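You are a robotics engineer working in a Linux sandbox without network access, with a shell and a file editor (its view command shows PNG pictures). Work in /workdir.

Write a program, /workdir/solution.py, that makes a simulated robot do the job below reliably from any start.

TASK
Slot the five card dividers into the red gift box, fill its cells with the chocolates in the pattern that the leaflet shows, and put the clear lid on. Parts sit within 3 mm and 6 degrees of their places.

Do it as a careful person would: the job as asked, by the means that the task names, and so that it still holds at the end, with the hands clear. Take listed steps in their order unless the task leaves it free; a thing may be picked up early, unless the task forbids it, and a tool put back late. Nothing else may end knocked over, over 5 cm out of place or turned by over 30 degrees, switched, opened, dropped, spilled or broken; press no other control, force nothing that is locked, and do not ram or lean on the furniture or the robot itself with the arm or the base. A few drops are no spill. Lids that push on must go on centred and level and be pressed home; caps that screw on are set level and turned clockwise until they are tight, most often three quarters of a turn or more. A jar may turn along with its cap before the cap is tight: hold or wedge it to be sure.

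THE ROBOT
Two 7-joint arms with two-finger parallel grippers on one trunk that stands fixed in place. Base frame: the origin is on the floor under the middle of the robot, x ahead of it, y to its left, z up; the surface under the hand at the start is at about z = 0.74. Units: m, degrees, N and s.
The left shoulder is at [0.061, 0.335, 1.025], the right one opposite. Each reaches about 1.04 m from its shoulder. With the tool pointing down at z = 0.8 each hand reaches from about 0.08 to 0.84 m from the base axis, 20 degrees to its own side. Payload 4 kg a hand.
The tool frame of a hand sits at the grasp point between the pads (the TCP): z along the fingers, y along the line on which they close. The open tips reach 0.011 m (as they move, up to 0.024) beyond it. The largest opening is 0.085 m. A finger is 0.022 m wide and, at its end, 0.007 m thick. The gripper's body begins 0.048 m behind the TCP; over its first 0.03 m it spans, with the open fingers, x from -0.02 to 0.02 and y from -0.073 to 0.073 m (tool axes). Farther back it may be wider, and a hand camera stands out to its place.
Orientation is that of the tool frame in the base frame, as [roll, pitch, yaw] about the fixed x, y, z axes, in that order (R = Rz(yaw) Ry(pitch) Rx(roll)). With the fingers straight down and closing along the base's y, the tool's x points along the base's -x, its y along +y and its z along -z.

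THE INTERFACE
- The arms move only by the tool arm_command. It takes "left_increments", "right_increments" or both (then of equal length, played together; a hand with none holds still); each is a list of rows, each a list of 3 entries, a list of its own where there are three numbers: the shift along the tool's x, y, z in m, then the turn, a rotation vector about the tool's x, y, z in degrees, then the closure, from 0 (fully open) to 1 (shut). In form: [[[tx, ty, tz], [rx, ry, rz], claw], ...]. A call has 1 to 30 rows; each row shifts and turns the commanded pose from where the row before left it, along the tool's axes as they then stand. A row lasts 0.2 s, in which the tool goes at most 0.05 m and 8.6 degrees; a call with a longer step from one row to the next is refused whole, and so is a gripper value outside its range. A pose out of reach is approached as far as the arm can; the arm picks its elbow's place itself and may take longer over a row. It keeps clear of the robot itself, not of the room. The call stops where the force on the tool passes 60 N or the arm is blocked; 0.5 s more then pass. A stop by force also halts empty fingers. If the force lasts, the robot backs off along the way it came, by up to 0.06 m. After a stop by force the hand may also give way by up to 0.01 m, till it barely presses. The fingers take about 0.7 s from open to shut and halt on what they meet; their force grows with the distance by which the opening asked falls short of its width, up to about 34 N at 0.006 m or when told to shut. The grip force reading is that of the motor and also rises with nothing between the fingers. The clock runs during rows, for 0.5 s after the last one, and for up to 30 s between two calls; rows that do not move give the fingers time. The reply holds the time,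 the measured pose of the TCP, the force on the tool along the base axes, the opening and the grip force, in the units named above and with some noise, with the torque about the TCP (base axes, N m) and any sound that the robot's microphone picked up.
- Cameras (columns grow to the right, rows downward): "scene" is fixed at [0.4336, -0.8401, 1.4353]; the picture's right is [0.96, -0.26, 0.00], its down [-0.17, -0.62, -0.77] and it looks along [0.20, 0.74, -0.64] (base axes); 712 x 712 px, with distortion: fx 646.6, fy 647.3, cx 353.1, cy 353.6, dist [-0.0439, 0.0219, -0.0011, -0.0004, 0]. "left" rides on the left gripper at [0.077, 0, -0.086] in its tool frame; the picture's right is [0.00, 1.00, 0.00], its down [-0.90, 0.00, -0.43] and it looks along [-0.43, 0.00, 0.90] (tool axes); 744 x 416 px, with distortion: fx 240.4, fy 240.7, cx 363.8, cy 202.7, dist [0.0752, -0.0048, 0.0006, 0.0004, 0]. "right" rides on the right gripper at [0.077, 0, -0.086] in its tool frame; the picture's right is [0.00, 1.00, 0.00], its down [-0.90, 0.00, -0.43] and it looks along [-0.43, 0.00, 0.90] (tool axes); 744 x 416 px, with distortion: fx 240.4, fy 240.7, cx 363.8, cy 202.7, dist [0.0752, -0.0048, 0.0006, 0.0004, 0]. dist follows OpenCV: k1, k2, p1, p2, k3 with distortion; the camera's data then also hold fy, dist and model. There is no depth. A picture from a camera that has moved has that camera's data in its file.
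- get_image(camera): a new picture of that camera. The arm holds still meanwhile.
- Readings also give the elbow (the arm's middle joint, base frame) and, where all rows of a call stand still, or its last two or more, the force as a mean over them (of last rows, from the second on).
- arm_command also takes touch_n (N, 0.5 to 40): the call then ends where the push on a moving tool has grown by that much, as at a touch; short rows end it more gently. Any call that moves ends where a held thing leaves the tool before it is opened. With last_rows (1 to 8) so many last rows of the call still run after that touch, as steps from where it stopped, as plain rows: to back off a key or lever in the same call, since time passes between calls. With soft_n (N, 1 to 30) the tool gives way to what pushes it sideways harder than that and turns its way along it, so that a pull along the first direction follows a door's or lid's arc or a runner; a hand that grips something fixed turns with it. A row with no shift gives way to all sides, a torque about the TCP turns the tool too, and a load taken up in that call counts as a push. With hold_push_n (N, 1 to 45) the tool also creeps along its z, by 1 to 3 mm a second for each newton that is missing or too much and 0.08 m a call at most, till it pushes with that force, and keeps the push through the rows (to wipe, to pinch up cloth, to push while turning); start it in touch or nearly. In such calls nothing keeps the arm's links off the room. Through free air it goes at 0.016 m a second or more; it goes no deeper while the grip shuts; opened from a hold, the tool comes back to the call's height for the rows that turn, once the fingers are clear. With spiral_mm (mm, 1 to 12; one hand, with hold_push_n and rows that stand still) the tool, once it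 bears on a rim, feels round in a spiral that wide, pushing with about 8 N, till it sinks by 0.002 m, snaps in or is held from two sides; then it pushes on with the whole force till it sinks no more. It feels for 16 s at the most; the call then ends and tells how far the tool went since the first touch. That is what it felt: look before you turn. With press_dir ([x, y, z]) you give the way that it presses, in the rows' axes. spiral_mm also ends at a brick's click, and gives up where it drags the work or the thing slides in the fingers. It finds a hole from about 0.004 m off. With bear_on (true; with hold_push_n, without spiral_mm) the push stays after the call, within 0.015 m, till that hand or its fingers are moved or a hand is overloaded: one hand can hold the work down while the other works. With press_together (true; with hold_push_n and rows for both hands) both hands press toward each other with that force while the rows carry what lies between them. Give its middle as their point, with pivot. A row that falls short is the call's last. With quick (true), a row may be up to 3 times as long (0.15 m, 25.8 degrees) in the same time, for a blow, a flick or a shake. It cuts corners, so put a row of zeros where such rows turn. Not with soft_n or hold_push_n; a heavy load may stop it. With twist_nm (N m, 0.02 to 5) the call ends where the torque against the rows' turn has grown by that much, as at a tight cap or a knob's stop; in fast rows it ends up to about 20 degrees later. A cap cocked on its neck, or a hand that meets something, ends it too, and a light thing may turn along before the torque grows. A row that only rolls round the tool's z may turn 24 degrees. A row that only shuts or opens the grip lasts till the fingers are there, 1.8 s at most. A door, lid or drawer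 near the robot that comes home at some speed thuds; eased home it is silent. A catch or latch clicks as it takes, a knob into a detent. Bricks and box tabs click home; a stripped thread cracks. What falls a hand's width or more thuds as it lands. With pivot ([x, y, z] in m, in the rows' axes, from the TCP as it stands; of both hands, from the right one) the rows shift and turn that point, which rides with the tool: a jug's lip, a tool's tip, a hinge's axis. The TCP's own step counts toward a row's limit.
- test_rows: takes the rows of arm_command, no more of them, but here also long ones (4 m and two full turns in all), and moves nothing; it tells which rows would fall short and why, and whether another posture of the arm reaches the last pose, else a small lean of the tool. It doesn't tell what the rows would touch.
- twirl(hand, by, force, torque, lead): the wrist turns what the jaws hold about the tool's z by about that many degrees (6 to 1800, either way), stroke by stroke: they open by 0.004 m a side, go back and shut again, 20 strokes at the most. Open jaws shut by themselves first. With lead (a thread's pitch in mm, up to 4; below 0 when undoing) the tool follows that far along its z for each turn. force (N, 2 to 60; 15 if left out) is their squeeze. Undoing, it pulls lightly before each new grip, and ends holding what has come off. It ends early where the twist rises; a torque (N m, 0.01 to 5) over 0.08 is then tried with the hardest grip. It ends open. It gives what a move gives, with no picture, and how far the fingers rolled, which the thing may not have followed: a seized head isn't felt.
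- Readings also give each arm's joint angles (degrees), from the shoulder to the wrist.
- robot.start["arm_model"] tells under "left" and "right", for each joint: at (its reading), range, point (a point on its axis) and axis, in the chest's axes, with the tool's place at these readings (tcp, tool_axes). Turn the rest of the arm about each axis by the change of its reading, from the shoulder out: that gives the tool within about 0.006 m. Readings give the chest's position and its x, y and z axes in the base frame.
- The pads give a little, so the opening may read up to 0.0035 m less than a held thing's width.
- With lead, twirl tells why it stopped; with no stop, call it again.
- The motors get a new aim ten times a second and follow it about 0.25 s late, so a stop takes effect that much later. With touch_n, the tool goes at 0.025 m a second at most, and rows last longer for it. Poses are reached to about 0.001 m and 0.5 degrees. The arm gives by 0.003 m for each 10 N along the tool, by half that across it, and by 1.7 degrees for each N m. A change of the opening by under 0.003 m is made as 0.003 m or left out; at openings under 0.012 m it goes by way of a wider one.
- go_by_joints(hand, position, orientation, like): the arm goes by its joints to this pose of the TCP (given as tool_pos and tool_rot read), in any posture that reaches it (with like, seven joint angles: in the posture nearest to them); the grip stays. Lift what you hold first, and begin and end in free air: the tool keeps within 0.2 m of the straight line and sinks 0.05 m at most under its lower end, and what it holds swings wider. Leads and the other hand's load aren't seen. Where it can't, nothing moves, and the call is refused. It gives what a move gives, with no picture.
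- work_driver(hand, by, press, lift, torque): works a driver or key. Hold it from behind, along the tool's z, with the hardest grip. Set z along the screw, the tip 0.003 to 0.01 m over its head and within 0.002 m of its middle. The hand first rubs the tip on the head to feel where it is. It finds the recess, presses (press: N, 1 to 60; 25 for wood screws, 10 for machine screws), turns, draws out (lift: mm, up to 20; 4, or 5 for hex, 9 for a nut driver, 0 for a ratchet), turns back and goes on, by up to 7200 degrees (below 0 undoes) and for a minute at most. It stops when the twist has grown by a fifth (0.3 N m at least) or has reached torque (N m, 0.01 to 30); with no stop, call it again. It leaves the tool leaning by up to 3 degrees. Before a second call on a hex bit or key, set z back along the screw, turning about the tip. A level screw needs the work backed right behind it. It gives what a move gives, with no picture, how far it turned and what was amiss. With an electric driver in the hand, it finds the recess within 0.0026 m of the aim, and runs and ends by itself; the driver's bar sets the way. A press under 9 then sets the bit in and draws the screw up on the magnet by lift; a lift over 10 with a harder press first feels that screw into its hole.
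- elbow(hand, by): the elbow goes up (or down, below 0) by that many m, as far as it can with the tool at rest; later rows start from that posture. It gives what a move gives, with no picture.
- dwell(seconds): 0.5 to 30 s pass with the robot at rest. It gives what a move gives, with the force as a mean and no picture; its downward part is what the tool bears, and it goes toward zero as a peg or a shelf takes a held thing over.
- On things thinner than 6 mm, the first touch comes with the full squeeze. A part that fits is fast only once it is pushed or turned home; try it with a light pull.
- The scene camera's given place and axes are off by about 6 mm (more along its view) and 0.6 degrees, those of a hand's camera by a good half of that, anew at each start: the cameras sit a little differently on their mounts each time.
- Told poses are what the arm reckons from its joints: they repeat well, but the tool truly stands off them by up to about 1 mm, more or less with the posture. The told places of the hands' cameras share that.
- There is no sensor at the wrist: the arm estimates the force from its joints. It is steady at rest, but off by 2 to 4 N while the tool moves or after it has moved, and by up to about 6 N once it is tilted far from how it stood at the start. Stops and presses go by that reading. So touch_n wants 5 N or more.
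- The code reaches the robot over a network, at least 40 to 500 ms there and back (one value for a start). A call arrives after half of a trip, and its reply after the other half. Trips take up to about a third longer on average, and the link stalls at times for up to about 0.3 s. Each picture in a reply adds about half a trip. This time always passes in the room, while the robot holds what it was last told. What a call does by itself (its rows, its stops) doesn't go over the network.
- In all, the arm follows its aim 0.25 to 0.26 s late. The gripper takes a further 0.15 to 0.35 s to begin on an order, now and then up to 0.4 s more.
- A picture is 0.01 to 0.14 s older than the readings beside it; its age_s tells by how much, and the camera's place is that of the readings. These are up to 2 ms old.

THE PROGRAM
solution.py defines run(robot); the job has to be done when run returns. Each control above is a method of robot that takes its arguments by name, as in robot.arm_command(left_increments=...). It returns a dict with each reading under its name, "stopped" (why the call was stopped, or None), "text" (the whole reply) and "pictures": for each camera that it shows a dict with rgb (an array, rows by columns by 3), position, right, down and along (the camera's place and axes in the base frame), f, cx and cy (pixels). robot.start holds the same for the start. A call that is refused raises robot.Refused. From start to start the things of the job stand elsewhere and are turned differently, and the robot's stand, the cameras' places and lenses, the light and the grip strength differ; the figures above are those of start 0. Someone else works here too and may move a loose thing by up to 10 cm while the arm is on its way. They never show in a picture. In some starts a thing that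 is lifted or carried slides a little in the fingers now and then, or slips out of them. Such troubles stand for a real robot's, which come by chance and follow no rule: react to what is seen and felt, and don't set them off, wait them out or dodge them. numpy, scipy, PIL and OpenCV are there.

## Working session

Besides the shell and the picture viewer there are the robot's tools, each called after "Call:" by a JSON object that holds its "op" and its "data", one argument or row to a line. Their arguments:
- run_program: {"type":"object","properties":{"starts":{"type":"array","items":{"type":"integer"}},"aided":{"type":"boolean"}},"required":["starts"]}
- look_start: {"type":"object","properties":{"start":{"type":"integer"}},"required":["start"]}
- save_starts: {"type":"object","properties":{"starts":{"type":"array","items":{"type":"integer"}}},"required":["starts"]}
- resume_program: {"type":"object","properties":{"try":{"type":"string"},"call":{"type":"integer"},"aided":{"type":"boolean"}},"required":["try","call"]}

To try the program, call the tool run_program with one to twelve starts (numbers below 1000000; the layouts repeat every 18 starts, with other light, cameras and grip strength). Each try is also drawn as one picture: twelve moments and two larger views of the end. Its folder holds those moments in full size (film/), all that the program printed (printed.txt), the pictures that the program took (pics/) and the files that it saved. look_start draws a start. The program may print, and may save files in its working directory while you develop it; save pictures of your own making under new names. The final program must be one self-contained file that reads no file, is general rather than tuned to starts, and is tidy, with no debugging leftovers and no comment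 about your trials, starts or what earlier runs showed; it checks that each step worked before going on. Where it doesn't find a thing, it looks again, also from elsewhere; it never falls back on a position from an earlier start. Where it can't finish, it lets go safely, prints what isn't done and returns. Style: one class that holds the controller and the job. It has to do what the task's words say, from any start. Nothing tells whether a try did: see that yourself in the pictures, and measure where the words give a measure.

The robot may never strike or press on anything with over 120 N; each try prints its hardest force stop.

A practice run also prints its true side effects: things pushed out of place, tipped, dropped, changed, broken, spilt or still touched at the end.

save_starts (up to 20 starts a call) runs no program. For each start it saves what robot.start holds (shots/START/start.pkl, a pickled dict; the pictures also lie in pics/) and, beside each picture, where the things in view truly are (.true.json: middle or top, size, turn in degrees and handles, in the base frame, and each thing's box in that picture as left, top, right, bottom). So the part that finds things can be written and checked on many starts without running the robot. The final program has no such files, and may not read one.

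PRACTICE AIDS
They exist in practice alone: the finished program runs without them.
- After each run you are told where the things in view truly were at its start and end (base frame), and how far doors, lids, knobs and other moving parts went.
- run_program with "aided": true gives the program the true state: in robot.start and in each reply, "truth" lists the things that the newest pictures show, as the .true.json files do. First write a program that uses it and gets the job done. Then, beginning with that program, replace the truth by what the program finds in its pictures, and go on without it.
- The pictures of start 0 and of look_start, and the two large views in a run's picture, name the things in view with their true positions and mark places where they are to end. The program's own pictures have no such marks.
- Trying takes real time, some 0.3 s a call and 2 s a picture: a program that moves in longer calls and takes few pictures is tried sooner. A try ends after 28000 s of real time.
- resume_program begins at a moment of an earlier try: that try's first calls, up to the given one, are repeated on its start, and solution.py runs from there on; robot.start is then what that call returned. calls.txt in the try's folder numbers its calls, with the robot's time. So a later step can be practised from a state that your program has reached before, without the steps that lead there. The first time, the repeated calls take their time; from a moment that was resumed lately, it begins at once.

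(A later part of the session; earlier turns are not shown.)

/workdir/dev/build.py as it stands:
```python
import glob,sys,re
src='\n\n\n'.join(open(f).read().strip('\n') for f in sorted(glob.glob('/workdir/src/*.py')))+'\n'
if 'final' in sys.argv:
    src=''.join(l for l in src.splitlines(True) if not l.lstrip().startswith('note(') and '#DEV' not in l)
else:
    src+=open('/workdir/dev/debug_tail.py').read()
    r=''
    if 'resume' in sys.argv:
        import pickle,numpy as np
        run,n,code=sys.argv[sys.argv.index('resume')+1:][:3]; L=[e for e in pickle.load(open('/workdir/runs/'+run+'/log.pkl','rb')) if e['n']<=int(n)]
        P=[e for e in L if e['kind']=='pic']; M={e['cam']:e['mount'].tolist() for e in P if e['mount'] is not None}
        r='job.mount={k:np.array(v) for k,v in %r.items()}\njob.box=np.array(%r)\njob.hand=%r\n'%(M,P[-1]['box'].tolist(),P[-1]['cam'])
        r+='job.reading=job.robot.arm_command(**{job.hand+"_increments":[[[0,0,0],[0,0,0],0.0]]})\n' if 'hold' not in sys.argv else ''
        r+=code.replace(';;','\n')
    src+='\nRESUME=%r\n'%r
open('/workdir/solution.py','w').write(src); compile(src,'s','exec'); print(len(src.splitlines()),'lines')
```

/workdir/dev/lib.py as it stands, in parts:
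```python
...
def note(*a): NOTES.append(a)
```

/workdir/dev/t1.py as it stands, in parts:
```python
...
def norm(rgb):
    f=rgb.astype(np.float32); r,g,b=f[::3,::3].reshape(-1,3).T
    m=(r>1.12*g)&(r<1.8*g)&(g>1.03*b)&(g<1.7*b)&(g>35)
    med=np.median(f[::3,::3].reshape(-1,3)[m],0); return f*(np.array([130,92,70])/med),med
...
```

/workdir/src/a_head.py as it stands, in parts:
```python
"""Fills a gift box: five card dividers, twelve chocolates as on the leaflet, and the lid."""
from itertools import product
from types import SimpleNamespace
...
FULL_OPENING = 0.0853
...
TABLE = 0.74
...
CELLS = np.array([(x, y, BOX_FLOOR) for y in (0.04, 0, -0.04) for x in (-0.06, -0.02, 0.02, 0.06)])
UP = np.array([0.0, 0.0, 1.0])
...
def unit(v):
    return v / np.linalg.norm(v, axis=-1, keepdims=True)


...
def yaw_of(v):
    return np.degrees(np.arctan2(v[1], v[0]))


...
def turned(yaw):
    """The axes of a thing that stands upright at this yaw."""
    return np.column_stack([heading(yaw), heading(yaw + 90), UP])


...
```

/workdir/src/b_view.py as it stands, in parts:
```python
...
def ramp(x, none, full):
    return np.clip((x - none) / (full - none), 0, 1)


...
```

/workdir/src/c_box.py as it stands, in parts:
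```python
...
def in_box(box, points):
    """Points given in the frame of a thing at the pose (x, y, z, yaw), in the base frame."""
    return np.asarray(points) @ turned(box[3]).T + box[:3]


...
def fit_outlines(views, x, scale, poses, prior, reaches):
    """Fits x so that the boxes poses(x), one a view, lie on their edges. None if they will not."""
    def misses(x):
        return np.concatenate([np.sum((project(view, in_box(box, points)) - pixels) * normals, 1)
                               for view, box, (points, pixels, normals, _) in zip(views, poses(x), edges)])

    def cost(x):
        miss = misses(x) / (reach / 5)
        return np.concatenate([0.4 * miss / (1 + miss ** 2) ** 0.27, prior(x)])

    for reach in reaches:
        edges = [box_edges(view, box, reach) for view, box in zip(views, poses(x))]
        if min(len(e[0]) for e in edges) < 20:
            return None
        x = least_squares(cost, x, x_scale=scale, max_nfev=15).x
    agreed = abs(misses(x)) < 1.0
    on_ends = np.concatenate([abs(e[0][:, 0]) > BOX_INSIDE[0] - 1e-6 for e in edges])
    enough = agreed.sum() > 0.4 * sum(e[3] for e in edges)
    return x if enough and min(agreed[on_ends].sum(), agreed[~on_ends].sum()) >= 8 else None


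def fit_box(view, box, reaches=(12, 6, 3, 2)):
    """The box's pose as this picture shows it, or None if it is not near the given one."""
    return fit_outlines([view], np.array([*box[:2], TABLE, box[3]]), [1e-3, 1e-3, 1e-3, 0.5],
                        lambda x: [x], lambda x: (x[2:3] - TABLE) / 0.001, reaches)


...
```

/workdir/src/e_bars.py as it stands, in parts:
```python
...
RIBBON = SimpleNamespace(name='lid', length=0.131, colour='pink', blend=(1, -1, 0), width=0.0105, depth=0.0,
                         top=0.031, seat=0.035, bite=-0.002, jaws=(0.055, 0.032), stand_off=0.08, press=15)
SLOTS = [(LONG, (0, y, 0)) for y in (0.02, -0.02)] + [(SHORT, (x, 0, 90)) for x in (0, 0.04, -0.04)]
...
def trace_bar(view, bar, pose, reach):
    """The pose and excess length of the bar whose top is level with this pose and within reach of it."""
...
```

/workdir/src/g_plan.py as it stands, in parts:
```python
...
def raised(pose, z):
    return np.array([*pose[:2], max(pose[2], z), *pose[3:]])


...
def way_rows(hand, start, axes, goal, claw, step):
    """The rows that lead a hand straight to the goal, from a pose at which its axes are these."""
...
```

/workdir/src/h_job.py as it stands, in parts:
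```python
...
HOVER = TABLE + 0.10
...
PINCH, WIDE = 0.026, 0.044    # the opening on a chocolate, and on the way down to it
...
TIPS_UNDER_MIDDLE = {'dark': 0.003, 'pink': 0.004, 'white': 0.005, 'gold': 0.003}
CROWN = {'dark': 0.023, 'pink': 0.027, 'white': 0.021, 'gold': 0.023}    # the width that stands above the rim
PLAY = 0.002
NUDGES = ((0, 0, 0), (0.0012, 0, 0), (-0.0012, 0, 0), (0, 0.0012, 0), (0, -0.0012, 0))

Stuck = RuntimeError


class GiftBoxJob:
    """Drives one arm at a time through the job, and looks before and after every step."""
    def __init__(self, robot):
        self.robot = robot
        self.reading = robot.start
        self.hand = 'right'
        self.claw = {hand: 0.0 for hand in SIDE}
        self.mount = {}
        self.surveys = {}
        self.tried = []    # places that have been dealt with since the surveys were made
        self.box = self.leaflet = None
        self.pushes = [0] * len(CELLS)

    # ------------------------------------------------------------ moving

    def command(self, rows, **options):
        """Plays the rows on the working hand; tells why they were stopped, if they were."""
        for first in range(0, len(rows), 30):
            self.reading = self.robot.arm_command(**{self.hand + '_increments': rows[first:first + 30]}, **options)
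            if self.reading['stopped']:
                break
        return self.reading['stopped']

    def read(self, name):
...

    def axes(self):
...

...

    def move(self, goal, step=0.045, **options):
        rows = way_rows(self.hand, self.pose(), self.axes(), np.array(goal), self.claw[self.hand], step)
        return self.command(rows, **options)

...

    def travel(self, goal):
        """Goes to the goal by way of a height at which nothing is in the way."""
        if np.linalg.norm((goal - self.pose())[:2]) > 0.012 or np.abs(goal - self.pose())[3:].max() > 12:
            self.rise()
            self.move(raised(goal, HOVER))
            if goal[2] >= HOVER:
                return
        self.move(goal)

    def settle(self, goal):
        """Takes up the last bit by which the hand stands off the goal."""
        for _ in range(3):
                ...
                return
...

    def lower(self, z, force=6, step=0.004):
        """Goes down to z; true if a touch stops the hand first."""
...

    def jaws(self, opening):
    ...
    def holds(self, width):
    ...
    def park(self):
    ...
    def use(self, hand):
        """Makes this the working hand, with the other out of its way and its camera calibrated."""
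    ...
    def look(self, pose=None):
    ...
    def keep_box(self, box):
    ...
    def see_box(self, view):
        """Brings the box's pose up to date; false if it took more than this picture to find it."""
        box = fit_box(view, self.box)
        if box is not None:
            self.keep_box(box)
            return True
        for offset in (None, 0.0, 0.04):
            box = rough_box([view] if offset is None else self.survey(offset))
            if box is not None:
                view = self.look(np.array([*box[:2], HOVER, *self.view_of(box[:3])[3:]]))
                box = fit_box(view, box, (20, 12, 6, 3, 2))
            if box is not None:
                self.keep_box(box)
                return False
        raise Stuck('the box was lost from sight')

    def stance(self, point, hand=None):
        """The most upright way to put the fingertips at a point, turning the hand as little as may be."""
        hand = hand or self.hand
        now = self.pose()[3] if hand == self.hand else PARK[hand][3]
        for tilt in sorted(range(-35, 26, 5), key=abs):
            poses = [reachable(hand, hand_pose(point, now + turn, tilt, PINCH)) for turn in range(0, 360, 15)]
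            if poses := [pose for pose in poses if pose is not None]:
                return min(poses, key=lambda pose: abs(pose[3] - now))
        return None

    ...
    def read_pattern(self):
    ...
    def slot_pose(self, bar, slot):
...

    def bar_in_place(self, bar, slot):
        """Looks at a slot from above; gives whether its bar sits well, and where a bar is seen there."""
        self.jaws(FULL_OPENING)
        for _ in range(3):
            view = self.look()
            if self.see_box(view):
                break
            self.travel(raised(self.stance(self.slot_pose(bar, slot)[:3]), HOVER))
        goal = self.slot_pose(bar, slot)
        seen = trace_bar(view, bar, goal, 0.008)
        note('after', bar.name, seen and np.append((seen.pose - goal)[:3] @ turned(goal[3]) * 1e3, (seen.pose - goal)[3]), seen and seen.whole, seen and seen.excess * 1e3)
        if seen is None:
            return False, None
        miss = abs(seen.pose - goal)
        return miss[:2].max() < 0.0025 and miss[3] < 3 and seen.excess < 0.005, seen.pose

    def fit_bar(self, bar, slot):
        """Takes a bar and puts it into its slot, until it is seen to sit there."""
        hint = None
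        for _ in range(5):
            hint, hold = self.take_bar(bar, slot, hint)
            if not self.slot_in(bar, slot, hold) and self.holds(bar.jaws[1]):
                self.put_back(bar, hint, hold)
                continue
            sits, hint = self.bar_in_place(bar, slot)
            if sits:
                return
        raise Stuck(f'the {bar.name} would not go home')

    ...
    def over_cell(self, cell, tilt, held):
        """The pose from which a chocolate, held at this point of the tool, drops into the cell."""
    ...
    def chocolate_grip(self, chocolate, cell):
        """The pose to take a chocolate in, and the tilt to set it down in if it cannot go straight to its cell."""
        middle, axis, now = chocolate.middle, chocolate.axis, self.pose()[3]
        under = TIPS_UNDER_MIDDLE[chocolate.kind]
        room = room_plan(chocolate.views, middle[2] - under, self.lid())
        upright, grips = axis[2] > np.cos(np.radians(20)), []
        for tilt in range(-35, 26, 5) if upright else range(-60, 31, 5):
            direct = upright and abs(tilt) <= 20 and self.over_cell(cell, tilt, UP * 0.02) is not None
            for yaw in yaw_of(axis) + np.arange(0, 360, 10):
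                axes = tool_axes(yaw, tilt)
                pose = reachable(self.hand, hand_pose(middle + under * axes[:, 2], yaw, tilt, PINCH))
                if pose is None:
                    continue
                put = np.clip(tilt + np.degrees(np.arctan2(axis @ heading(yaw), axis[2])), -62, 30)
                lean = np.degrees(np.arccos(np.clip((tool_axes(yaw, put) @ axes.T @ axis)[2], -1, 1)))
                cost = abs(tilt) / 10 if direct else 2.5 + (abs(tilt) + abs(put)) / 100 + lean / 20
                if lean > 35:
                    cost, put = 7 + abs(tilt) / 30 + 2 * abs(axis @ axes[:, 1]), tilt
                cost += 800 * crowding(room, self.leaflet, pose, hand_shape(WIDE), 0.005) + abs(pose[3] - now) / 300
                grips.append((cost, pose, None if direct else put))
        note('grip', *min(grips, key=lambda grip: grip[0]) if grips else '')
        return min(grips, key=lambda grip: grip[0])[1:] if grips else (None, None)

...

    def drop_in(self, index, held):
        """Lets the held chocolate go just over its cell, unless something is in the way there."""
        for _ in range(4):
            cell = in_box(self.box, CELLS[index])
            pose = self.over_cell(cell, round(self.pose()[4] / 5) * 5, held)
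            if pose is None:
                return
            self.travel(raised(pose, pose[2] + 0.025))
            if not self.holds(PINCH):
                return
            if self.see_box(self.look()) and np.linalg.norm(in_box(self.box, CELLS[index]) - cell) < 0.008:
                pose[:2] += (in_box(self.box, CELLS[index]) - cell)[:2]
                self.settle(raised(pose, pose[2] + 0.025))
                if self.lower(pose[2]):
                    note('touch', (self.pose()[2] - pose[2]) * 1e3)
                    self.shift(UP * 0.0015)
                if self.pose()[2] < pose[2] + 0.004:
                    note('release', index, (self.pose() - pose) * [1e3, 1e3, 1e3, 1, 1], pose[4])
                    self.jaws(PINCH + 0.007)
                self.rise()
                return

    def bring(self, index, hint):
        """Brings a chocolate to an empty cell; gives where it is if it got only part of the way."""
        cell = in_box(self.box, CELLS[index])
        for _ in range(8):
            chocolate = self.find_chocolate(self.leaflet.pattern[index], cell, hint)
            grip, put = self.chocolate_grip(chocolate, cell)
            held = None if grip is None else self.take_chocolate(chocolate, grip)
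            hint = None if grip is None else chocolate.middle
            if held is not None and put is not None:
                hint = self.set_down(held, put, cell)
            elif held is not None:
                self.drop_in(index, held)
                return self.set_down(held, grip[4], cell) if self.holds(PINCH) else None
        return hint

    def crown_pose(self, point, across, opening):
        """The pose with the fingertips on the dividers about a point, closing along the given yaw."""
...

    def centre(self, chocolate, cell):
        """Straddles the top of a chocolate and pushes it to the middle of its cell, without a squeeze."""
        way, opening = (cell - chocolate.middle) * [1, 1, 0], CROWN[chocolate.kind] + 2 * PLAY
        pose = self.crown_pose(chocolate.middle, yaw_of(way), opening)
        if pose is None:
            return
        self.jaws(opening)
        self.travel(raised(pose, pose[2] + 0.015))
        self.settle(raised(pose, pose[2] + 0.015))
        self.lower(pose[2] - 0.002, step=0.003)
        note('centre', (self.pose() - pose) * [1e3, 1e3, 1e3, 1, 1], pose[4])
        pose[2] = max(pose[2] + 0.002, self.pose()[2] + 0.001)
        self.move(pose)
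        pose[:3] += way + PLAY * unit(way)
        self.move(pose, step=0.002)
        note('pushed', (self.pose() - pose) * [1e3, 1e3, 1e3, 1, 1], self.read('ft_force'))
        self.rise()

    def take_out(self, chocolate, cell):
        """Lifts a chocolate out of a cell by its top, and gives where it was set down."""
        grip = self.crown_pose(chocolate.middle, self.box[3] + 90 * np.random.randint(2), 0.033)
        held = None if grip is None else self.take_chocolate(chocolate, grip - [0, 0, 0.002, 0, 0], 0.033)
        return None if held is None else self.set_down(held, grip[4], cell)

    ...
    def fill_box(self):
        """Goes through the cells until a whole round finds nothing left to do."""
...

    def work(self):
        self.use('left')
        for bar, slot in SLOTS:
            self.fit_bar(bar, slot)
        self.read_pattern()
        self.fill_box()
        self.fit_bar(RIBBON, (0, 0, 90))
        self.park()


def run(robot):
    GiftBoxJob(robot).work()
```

View /workdir/v/a.jpg

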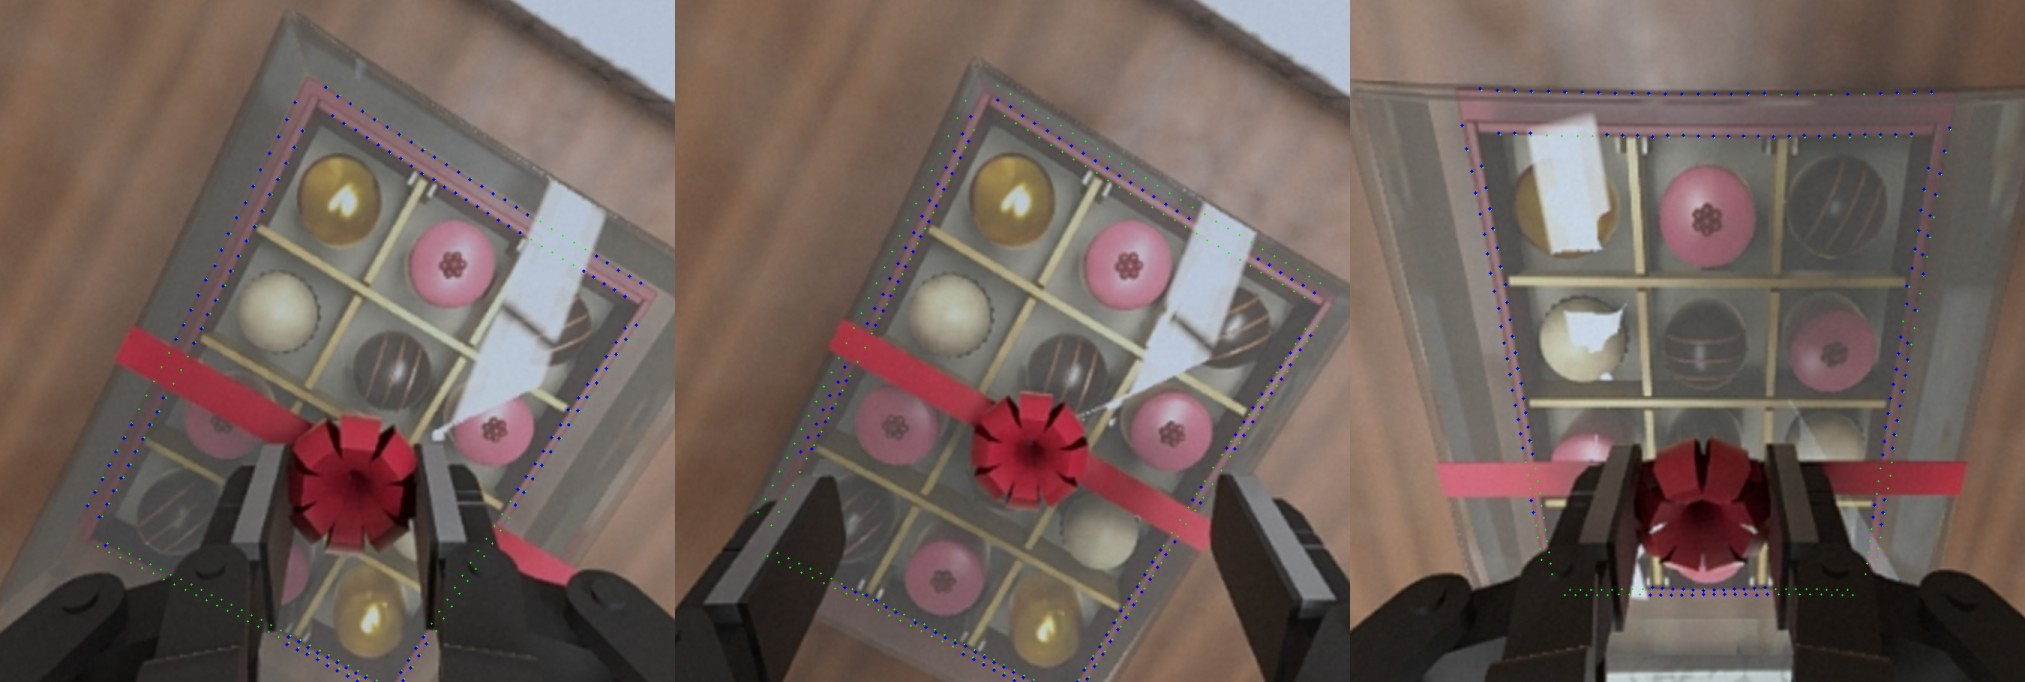

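```bash
cd /workdir && nproc && python - <<'E'
p='src/h_job.py'; s=open(p).read()
def sub(a,b,new):
    global s
    i=s.index(a); j=s.index(b,i) if b else len(s)
    s=s[:i]+new+s[j:]
def rep(a,b):
    global s
    assert a in s,a
    s=s.replace(a,b)
sub("    def move(","    def travel(",'''    def move(self, goal, step=0.045):
        """Goes straight to the goal, also when a slip of the held thing ends a call on the way."""
        for _ in range(3):
            stop = self.command(way_rows(self.hand, self.pose(), self.axes(), goal, self.claw[self.hand], step))
            if not stop:
                return
            if 'held thing' not in stop:
                raise Stuck('the arm met something on its way')

    def shift(self, by, step=0.045, **options):
        """Moves by this much in the base frame, without turning."""
        count = int(np.linalg.norm(by) / step) + 1
        row = [(np.array(by) @ self.axes() / count).tolist(), [0, 0, 0], self.claw[self.hand]]
        return self.command([row] * count, **options)

    def rise(self):
        for _ in range(3):
            if self.pose()[2] > HOVER - 0.012 or not self.shift(UP * (HOVER - self.pose()[2]), step=0.02):
                return

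''')
rep('''        box = fit_box(view, self.box)
        if box is not None:
            self.keep_box(box)
            return True
''','''        for reaches in ((12, 6, 3, 2), (3, 2)):
            box = fit_box(view, self.box, reaches)
            if box is not None:
                self.keep_box(box)
                return True
''')
rep('''    def stance(''','''    def approach(self, pose):
        """Stops just above a pose over the box; gives it trued to the box as seen from there, or None."""
        above, before = np.array([0, 0, 0.025, 0, 0]), self.box
        self.travel(pose + above)
        if not self.see_box(self.look()):
            return None
        error = in_box(self.box, (pose[:3] - before[:3]) @ turned(before[3])) - pose[:3]
        if np.linalg.norm(error) > 0.008:
            return None
        pose = pose + [*error[:2], 0, 0, 0]
        self.settle(pose + above)
        return pose

    def stance(''')
sub("    def bar_in_place(","    def fit_bar(",'''    def bar_in_place(self, bar, slot):
        """Looks at a slot from above; gives whether its bar sits well, and where a bar is seen there."""
        self.jaws(FULL_OPENING)
        view = self.look()
        if bar is not RIBBON and not self.see_box(view):    # a lid that is on hides the box's outline
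            view = self.look(raised(self.stance(self.slot_pose(bar, slot)[:3]), HOVER))
        goal = self.slot_pose(bar, slot)
        seen = trace_bar(view, bar, goal, 0.008)
        note('after', bar.name, seen and np.append((seen.pose - goal)[:3] @ turned(goal[3]) * 1e3, (seen.pose - goal)[3]), seen and seen.whole, seen and seen.excess * 1e3)
        if seen is None:
            return False, None
        miss = abs(seen.pose - goal)
        return miss[:2].max() < 0.003 and miss[3] < 3 and seen.excess < 0.005, seen.pose

''')
sub("    def drop_in(","    def bring(",'''    def drop_in(self, index, held):
        """Lets the held chocolate go just over its cell, unless something is in the way there."""
        for _ in range(4):
            pose = self.over_cell(in_box(self.box, CELLS[index]), round(self.pose()[4] / 5) * 5, held)
            if pose is None or not self.holds(PINCH):
                return
            pose = self.approach(pose)
            if pose is not None and self.holds(PINCH):
                if self.lower(pose[2]):
                    note('touch', (self.pose()[2] - pose[2]) * 1e3)
                    self.shift(UP * 0.0015)
                if self.pose()[2] < pose[2] + 0.004:
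                    note('release', index, (self.pose() - pose) * [1e3, 1e3, 1e3, 1, 1], pose[4])
                    self.jaws(self.read('opening') + 0.0025)
                    self.jaws(PINCH + 0.007)
                self.rise()
                return

''')
sub("    def centre(","    def take_out(",'''    def centre(self, chocolate, cell):
        """Straddles the top of a chocolate and pushes it to the middle of its cell, without a squeeze."""
        way, opening = (cell - chocolate.middle) * [1, 1, 0], CROWN[chocolate.kind] + 2 * PLAY
        pose = self.crown_pose(chocolate.middle, yaw_of(way), opening)
        self.jaws(opening)
        if pose is None or (pose := self.approach(pose)) is None:
            return
        self.lower(pose[2] - 0.002, step=0.003)
        note('centre', (self.pose() - pose) * [1e3, 1e3, 1e3, 1, 1], pose[4])
        pose[2] = max(pose[2] + 0.002, self.pose()[2] + 0.0015)
        self.move(pose)
        pose[:3] += way + PLAY * unit(way)
        self.move(pose, step=0.002)
        note('pushed', (self.pose() - pose) * [1e3, 1e3, 1e3, 1, 1], self.read('ft_force'))
        self.rise()

''')
rep("CROWN = {'dark': 0.023, 'pink': 0.027, 'white': 0.021, 'gold': 0.023}","CROWN = {'dark': 0.020, 'pink': 0.027, 'white': 0.020, 'gold': 0.022}")
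rep("PLAY = 0.002","PLAY = 0.0025")
rep("""                cost += 800 *""","""                cost += 10 * ramp(abs(axis @ axes[:, 1]), 0.3, 0.6)
                cost += 800 *""")
rep("cost, put = 7 + abs(tilt) / 30 + 2 * abs(axis @ axes[:, 1]), tilt","cost, put = 7 + abs(tilt) / 30, tilt")
sub("    def work(self):",None,'''    def work(self):
        self.use('left')
        for bar, slot in SLOTS:
            self.fit_bar(bar, slot)
        self.to_do.remove('the dividers')
        self.read_pattern()
        self.fill_box()
        self.to_do.remove('the chocolates')
        self.fit_bar(RIBBON, (0, 0, 90))
        self.to_do.remove('the lid')
        self.park()

    def let_go(self):
        """Lowers whatever the working hand holds till it rests, opens, and goes clear."""
        if self.holds(float(self.read('opening'))):
            self.lower(TABLE + 0.026)
            self.jaws(self.read('opening') + 0.01)
        self.rise()
        self.park()


def run(robot):
    job = GiftBoxJob(robot)
    try:
        job.work()
    except (Stuck, robot.Refused) as trouble:
        print(f"Not done: {', '.join(job.to_do) or 'moving the hand clear'}, because {trouble}.")
        with suppress(Stuck, robot.Refused):
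            job.let_go()
''')
rep("        self.pushes = [0] * len(CELLS)\n","        self.pushes = [0] * len(CELLS)\n        self.to_do = ['the dividers', 'the chocolates', 'the lid']\n")
rep("Stuck = RuntimeError\n\n\n","")
s=s.replace('Stuck','RuntimeError')
open(p,'w').write(s)
p='src/a_head.py'; s=open(p).read()
rep("from itertools","from contextlib import suppress\nfrom itertools"); open(p,'w').write(s)
p='src/c_box.py'; s=open(p).read()
rep("    return x if enough and min(","    level = abs(x[2] - TABLE) < 0.0022\n    return x if enough and level and min("); open(p,'w').write(s)
s=open('dev/t18.py').read().replace("'hover'","'approach'"); open('dev/t18.py','w').write(s)
E
python dev/build.py; grep -n "self.move(" src/h_job.py
```

```text
2
1387 lines
77:            self.move(raised(goal, HOVER))
80:        self.move(goal)
88:            self.move(goal)
546:        self.move(pose)
548:        self.move(pose, step=0.002)
```

Call:
{"op": "run_program", "data": {
  "starts": [0,1,2,13],
  "aided": true
}}

```text
start 0: the program ran to its end; ended at 1212 s after 970 calls; force stops 0; side effects: none; picture: runs/020_start0/film.png
truly, at the start (base frame, m): red gift box middle [0.578, 0.036, 0.751], turned 180.0 degrees; long card divider middle [0.621, 0.327, 0.756], turned -98.0 degrees; long card divider middle [0.558, 0.335, 0.756], turned -98.0 degrees; short card divider middle [0.494, 0.344, 0.756], turned -98.0 degrees; short card divider middle [0.526, 0.34, 0.756], turned -98.0 degrees; short card divider middle [0.589, 0.331, 0.756], turned -98.0 degrees; dark chocolate middle [0.464, -0.36, 0.752], turned 159.0 degrees; dark chocolate middle [0.599, -0.319, 0.764], turned 15.0 degrees; dark chocolate middle [0.741, -0.057,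 0.752], turned 70.0 degrees; dark chocolate middle [0.636, -0.22, 0.764], turned 30.0 degrees; raspberry chocolate middle [0.659, -0.368, 0.751], turned -161.0 degrees; raspberry chocolate middle [0.739, -0.319, 0.751], turned -47.0 degrees; raspberry chocolate middle [0.602, -0.398, 0.751], turned 58.0 degrees; raspberry chocolate middle [0.521, -0.313, 0.763], turned -77.0 degrees; white truffle middle [0.759, -0.172, 0.752], turned -136.0 degrees; white truffle middle [0.537, -0.409, 0.752], turned -176.0 degrees
truly, at the end (base frame, m): red gift box middle [0.583, 0.084, 0.751], turned -173.0 degrees; long card divider middle [0.58, 0.104, 0.752], turned -173.0 degrees; long card divider middle [0.585, 0.064, 0.752], turned -173.0 degrees; short card divider middle [0.543, 0.079, 0.752], turned -83.0 degrees; short card divider middle [0.623, 0.088, 0.752], turned -84.0 degrees; short card divider middle [0.582, 0.084, 0.752], turned -84.0 degrees; dark chocolate middle [0.519, 0.116, 0.756], turned 158.0 degrees; dark chocolate middle [0.603, 0.085, 0.756], turned 28.0 degrees; dark chocolate middle [0.563, 0.08, 0.756], turned 68.0 degrees; dark chocolate middle [0.646, 0.049, 0.756], turned 34.0 degrees; raspberry chocolate middle [0.522, 0.075, 0.755], turned -115.0 degrees; raspberry chocolate middle [0.557, 0.12, 0.755], turned -65.0 degrees; raspberry chocolate middle [0.641, 0.09, 0.755], turned 94.0 degrees; raspberry chocolate middle [0.607, 0.046, 0.755], turned -105.0 degrees; white truffle middle [0.598, 0.126, 0.756], turned -174.0 degrees; white truffle middle [0.537, -0.409, 0.752], turned -176.0 degrees
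FAILED RuntimeError('the arm met something on its way')

start 1: the program ran to its end; ended at 838 s after 652 calls; force stops 0; side effects: none; picture: runs/020_start1/film.png
truly, at the start (base frame, m): red gift box middle [0.614, 0.083, 0.751], turned 51.0 degrees; long card divider middle [0.801, 0.337, 0.756], turned -108.0 degrees; long card divider middle [0.74, 0.357, 0.756], turned -108.0 degrees; short card divider middle [0.679, 0.377, 0.756], turned -108.0 degrees; short card divider middle [0.71, 0.367, 0.756], turned -108.0 degrees; short card divider middle [0.77, 0.347, 0.756], turned -108.0 degrees; dark chocolate middle [0.61, -0.15, 0.764], turned -55.0 degrees; dark chocolate middle [0.728, -0.352, 0.752], turned 116.0 degrees; dark chocolate middle [0.54, -0.242, 0.752], turned 12.0 degrees; dark chocolate middle [0.764, 0.0, 0.752], turned -151.0 degrees; raspberry chocolate middle [0.533, -0.178, 0.751], turned 125.0 degrees; raspberry chocolate middle [0.786, -0.174, 0.751], turned 44.0 degrees; raspberry chocolate middle [0.677, -0.142, 0.763], turned -47.0 degrees; raspberry chocolate middle [0.784, -0.09, 0.751], turned -169.0 degrees; white truffle middle [0.677, -0.353, 0.753], turned -117.0 degrees; white truffle middle [0.599, -0.231, 0.764], turned -78.0 degrees
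truly, at the end (base frame, m): red gift box middle [0.616, 0.082, 0.751], turned 51.0 degrees; long card divider middle [0.632, 0.069, 0.752], turned -129.0 degrees; long card divider middle [0.601, 0.095, 0.752], turned -129.0 degrees; short card divider middle [0.616, 0.082, 0.752], turned -39.0 degrees; short card divider middle [0.642, 0.114, 0.752], turned -39.0 degrees; short card divider middle [0.591, 0.051, 0.752], turned -39.0 degrees; dark chocolate middle [0.685, 0.104, 0.756], turned 122.0 degrees; dark chocolate middle [0.604, 0.066, 0.756], turned 112.0 degrees; dark chocolate middle [0.549, 0.062, 0.756], turned -5.0 degrees; dark chocolate middle [0.628, 0.099, 0.756], turned -145.0 degrees; raspberry chocolate middle [0.573, 0.092, 0.755], turned 119.0 degrees; raspberry chocolate middle [0.654, 0.127, 0.755], turned 41.0 degrees; raspberry chocolate middle [0.579, 0.036, 0.755], turned -49.0 degrees; raspberry chocolate middle [0.66, 0.072, 0.755], turned -173.0 degrees; white truffle middle [0.633, 0.042, 0.756], turned 21.0 degrees; white truffle middle [0.597, 0.123, 0.756], turned -74.0 degrees

start 2: the program ran to its end; ended at 1029 s after 668 calls; force stops 0; side effects: none; picture: runs/020_start2/film.png
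truly, at the start (base frame, m): red gift box middle [0.643, 0.061, 0.751], turned 1.0 degrees; long card divider middle [0.681, 0.295, 0.756], turned -69.0 degrees; long card divider middle [0.621, 0.272, 0.756], turned -69.0 degrees; short card divider middle [0.562, 0.249, 0.756], turned -69.0 degrees; short card divider middle [0.592, 0.261, 0.756], turned -69.0 degrees; short card divider middle [0.651, 0.284, 0.756], turned -69.0 degrees; dark chocolate middle [0.491, 0.06, 0.752], turned 150.0 degrees; dark chocolate middle [0.502, -0.178, 0.752], turned 83.0 degrees; dark chocolate middle [0.678, -0.257, 0.764], turned -107.0 degrees; dark chocolate middle [0.506, 0.013, 0.752], turned -95.0 degrees; raspberry chocolate middle [0.548, -0.328, 0.751], turned -180.0 degrees; raspberry chocolate middle [0.645, -0.311, 0.763], turned -64.0 degrees; raspberry chocolate middle [0.658, -0.066, 0.753], turned -2.0 degrees; raspberry chocolate middle [0.789, -0.272, 0.751], turned -175.0 degrees; white truffle middle [0.724, -0.079, 0.752], turned 44.0 degrees; white truffle middle [0.781, -0.05, 0.752], turned 42.0 degrees
truly, at the end (base frame, m): red gift box middle [0.642, 0.067, 0.751], turned 3.0 degrees; long card divider middle [0.643, 0.046, 0.752], turned 3.0 degrees; long card divider middle [0.64, 0.087, 0.752], turned 3.0 degrees; short card divider middle [0.682, 0.069, 0.752], turned -87.0 degrees; short card divider middle [0.642, 0.067, 0.752], turned -87.0 degrees; short card divider middle [0.602, 0.065, 0.752], turned -87.0 degrees; dark chocolate middle [0.663, 0.067, 0.756], turned 94.0 degrees; dark chocolate middle [0.622, 0.065, 0.756], turned 82.0 degrees; dark chocolate middle [0.704, 0.029, 0.756], turned -115.0 degrees; dark chocolate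 middle [0.58, 0.104, 0.756], turned -66.0 degrees; raspberry chocolate middle [0.702, 0.069, 0.755], turned -132.0 degrees; raspberry chocolate middle [0.582, 0.064, 0.755], turned -64.0 degrees; raspberry chocolate middle [0.62, 0.105, 0.755], turned -177.0 degrees; raspberry chocolate middle [0.664, 0.028, 0.755], turned 145.0 degrees; white truffle middle [0.661, 0.107, 0.756], turned 3.0 degrees; white truffle middle [0.623, 0.027, 0.756], turned 81.0 degrees

start 13: the program ran to its end; ended at 899 s after 553 calls; force stops 0; side effects: none; picture: runs/020_start13/film.png
truly, at the start (base frame, m): red gift box middle [0.536, 0.089, 0.751], turned -109.0 degrees; long card divider middle [0.725, 0.319, 0.756], turned -72.0 degrees; long card divider middle [0.664, 0.3, 0.756], turned -72.0 degrees; short card divider middle [0.603, 0.281, 0.756], turned -72.0 degrees; short card divider middle [0.633, 0.29, 0.756], turned -72.0 degrees; short card divider middle [0.694, 0.31, 0.756], turned -72.0 degrees; dark chocolate middle [0.735, -0.093, 0.752], turned -72.0 degrees; dark chocolate middle [0.758, -0.195, 0.752], turned -122.0 degrees; dark chocolate middle [0.563, -0.141, 0.764], turned 79.0 degrees; dark chocolate middle [0.731, -0.249, 0.752], turned 38.0 degrees; raspberry chocolate middle [0.503, -0.212, 0.751], turned -97.0 degrees; raspberry chocolate middle [0.464, -0.067, 0.751], turned 176.0 degrees; raspberry chocolate middle [0.569, -0.06, 0.751], turned 140.0 degrees; raspberry chocolate middle [0.644, -0.293, 0.763], turned -117.0 degrees; white truffle middle [0.57, -0.382, 0.752], turned -152.0 degrees; white truffle middle [0.459, -0.283, 0.752], turned -60.0 degrees
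truly, at the end (base frame, m): red gift box middle [0.538, 0.087, 0.751], turned -110.0 degrees; long card divider middle [0.557, 0.081, 0.752], turned -110.0 degrees; long card divider middle [0.519, 0.094, 0.752], turned -110.0 degrees; short card divider middle [0.538, 0.088, 0.752], turned -18.0 degrees; short card divider middle [0.552, 0.126, 0.752], turned -19.0 degrees; short card divider middle [0.524, 0.049, 0.752], turned -18.0 degrees; dark chocolate middle [0.544, 0.105, 0.756], turned -79.0 degrees; dark chocolate middle [0.53, 0.068, 0.756], turned -126.0 degrees; dark chocolate middle [0.595, 0.131, 0.756], turned 69.0 degrees; dark chocolate middle [0.48, 0.044, 0.756], turned 67.0 degrees; raspberry chocolate middle [0.493, 0.082, 0.755], turned -74.0 degrees; raspberry chocolate middle [0.518, 0.031, 0.755], turned 169.0 degrees; raspberry chocolate middle [0.582, 0.092, 0.755], turned 129.0 degrees; raspberry chocolate middle [0.558, 0.144, 0.755], turned -121.0 degrees; white truffle middle [0.507, 0.12, 0.756], turned 172.0 degrees; white truffle middle [0.568, 0.055, 0.756], turned -64.0 degrees
```

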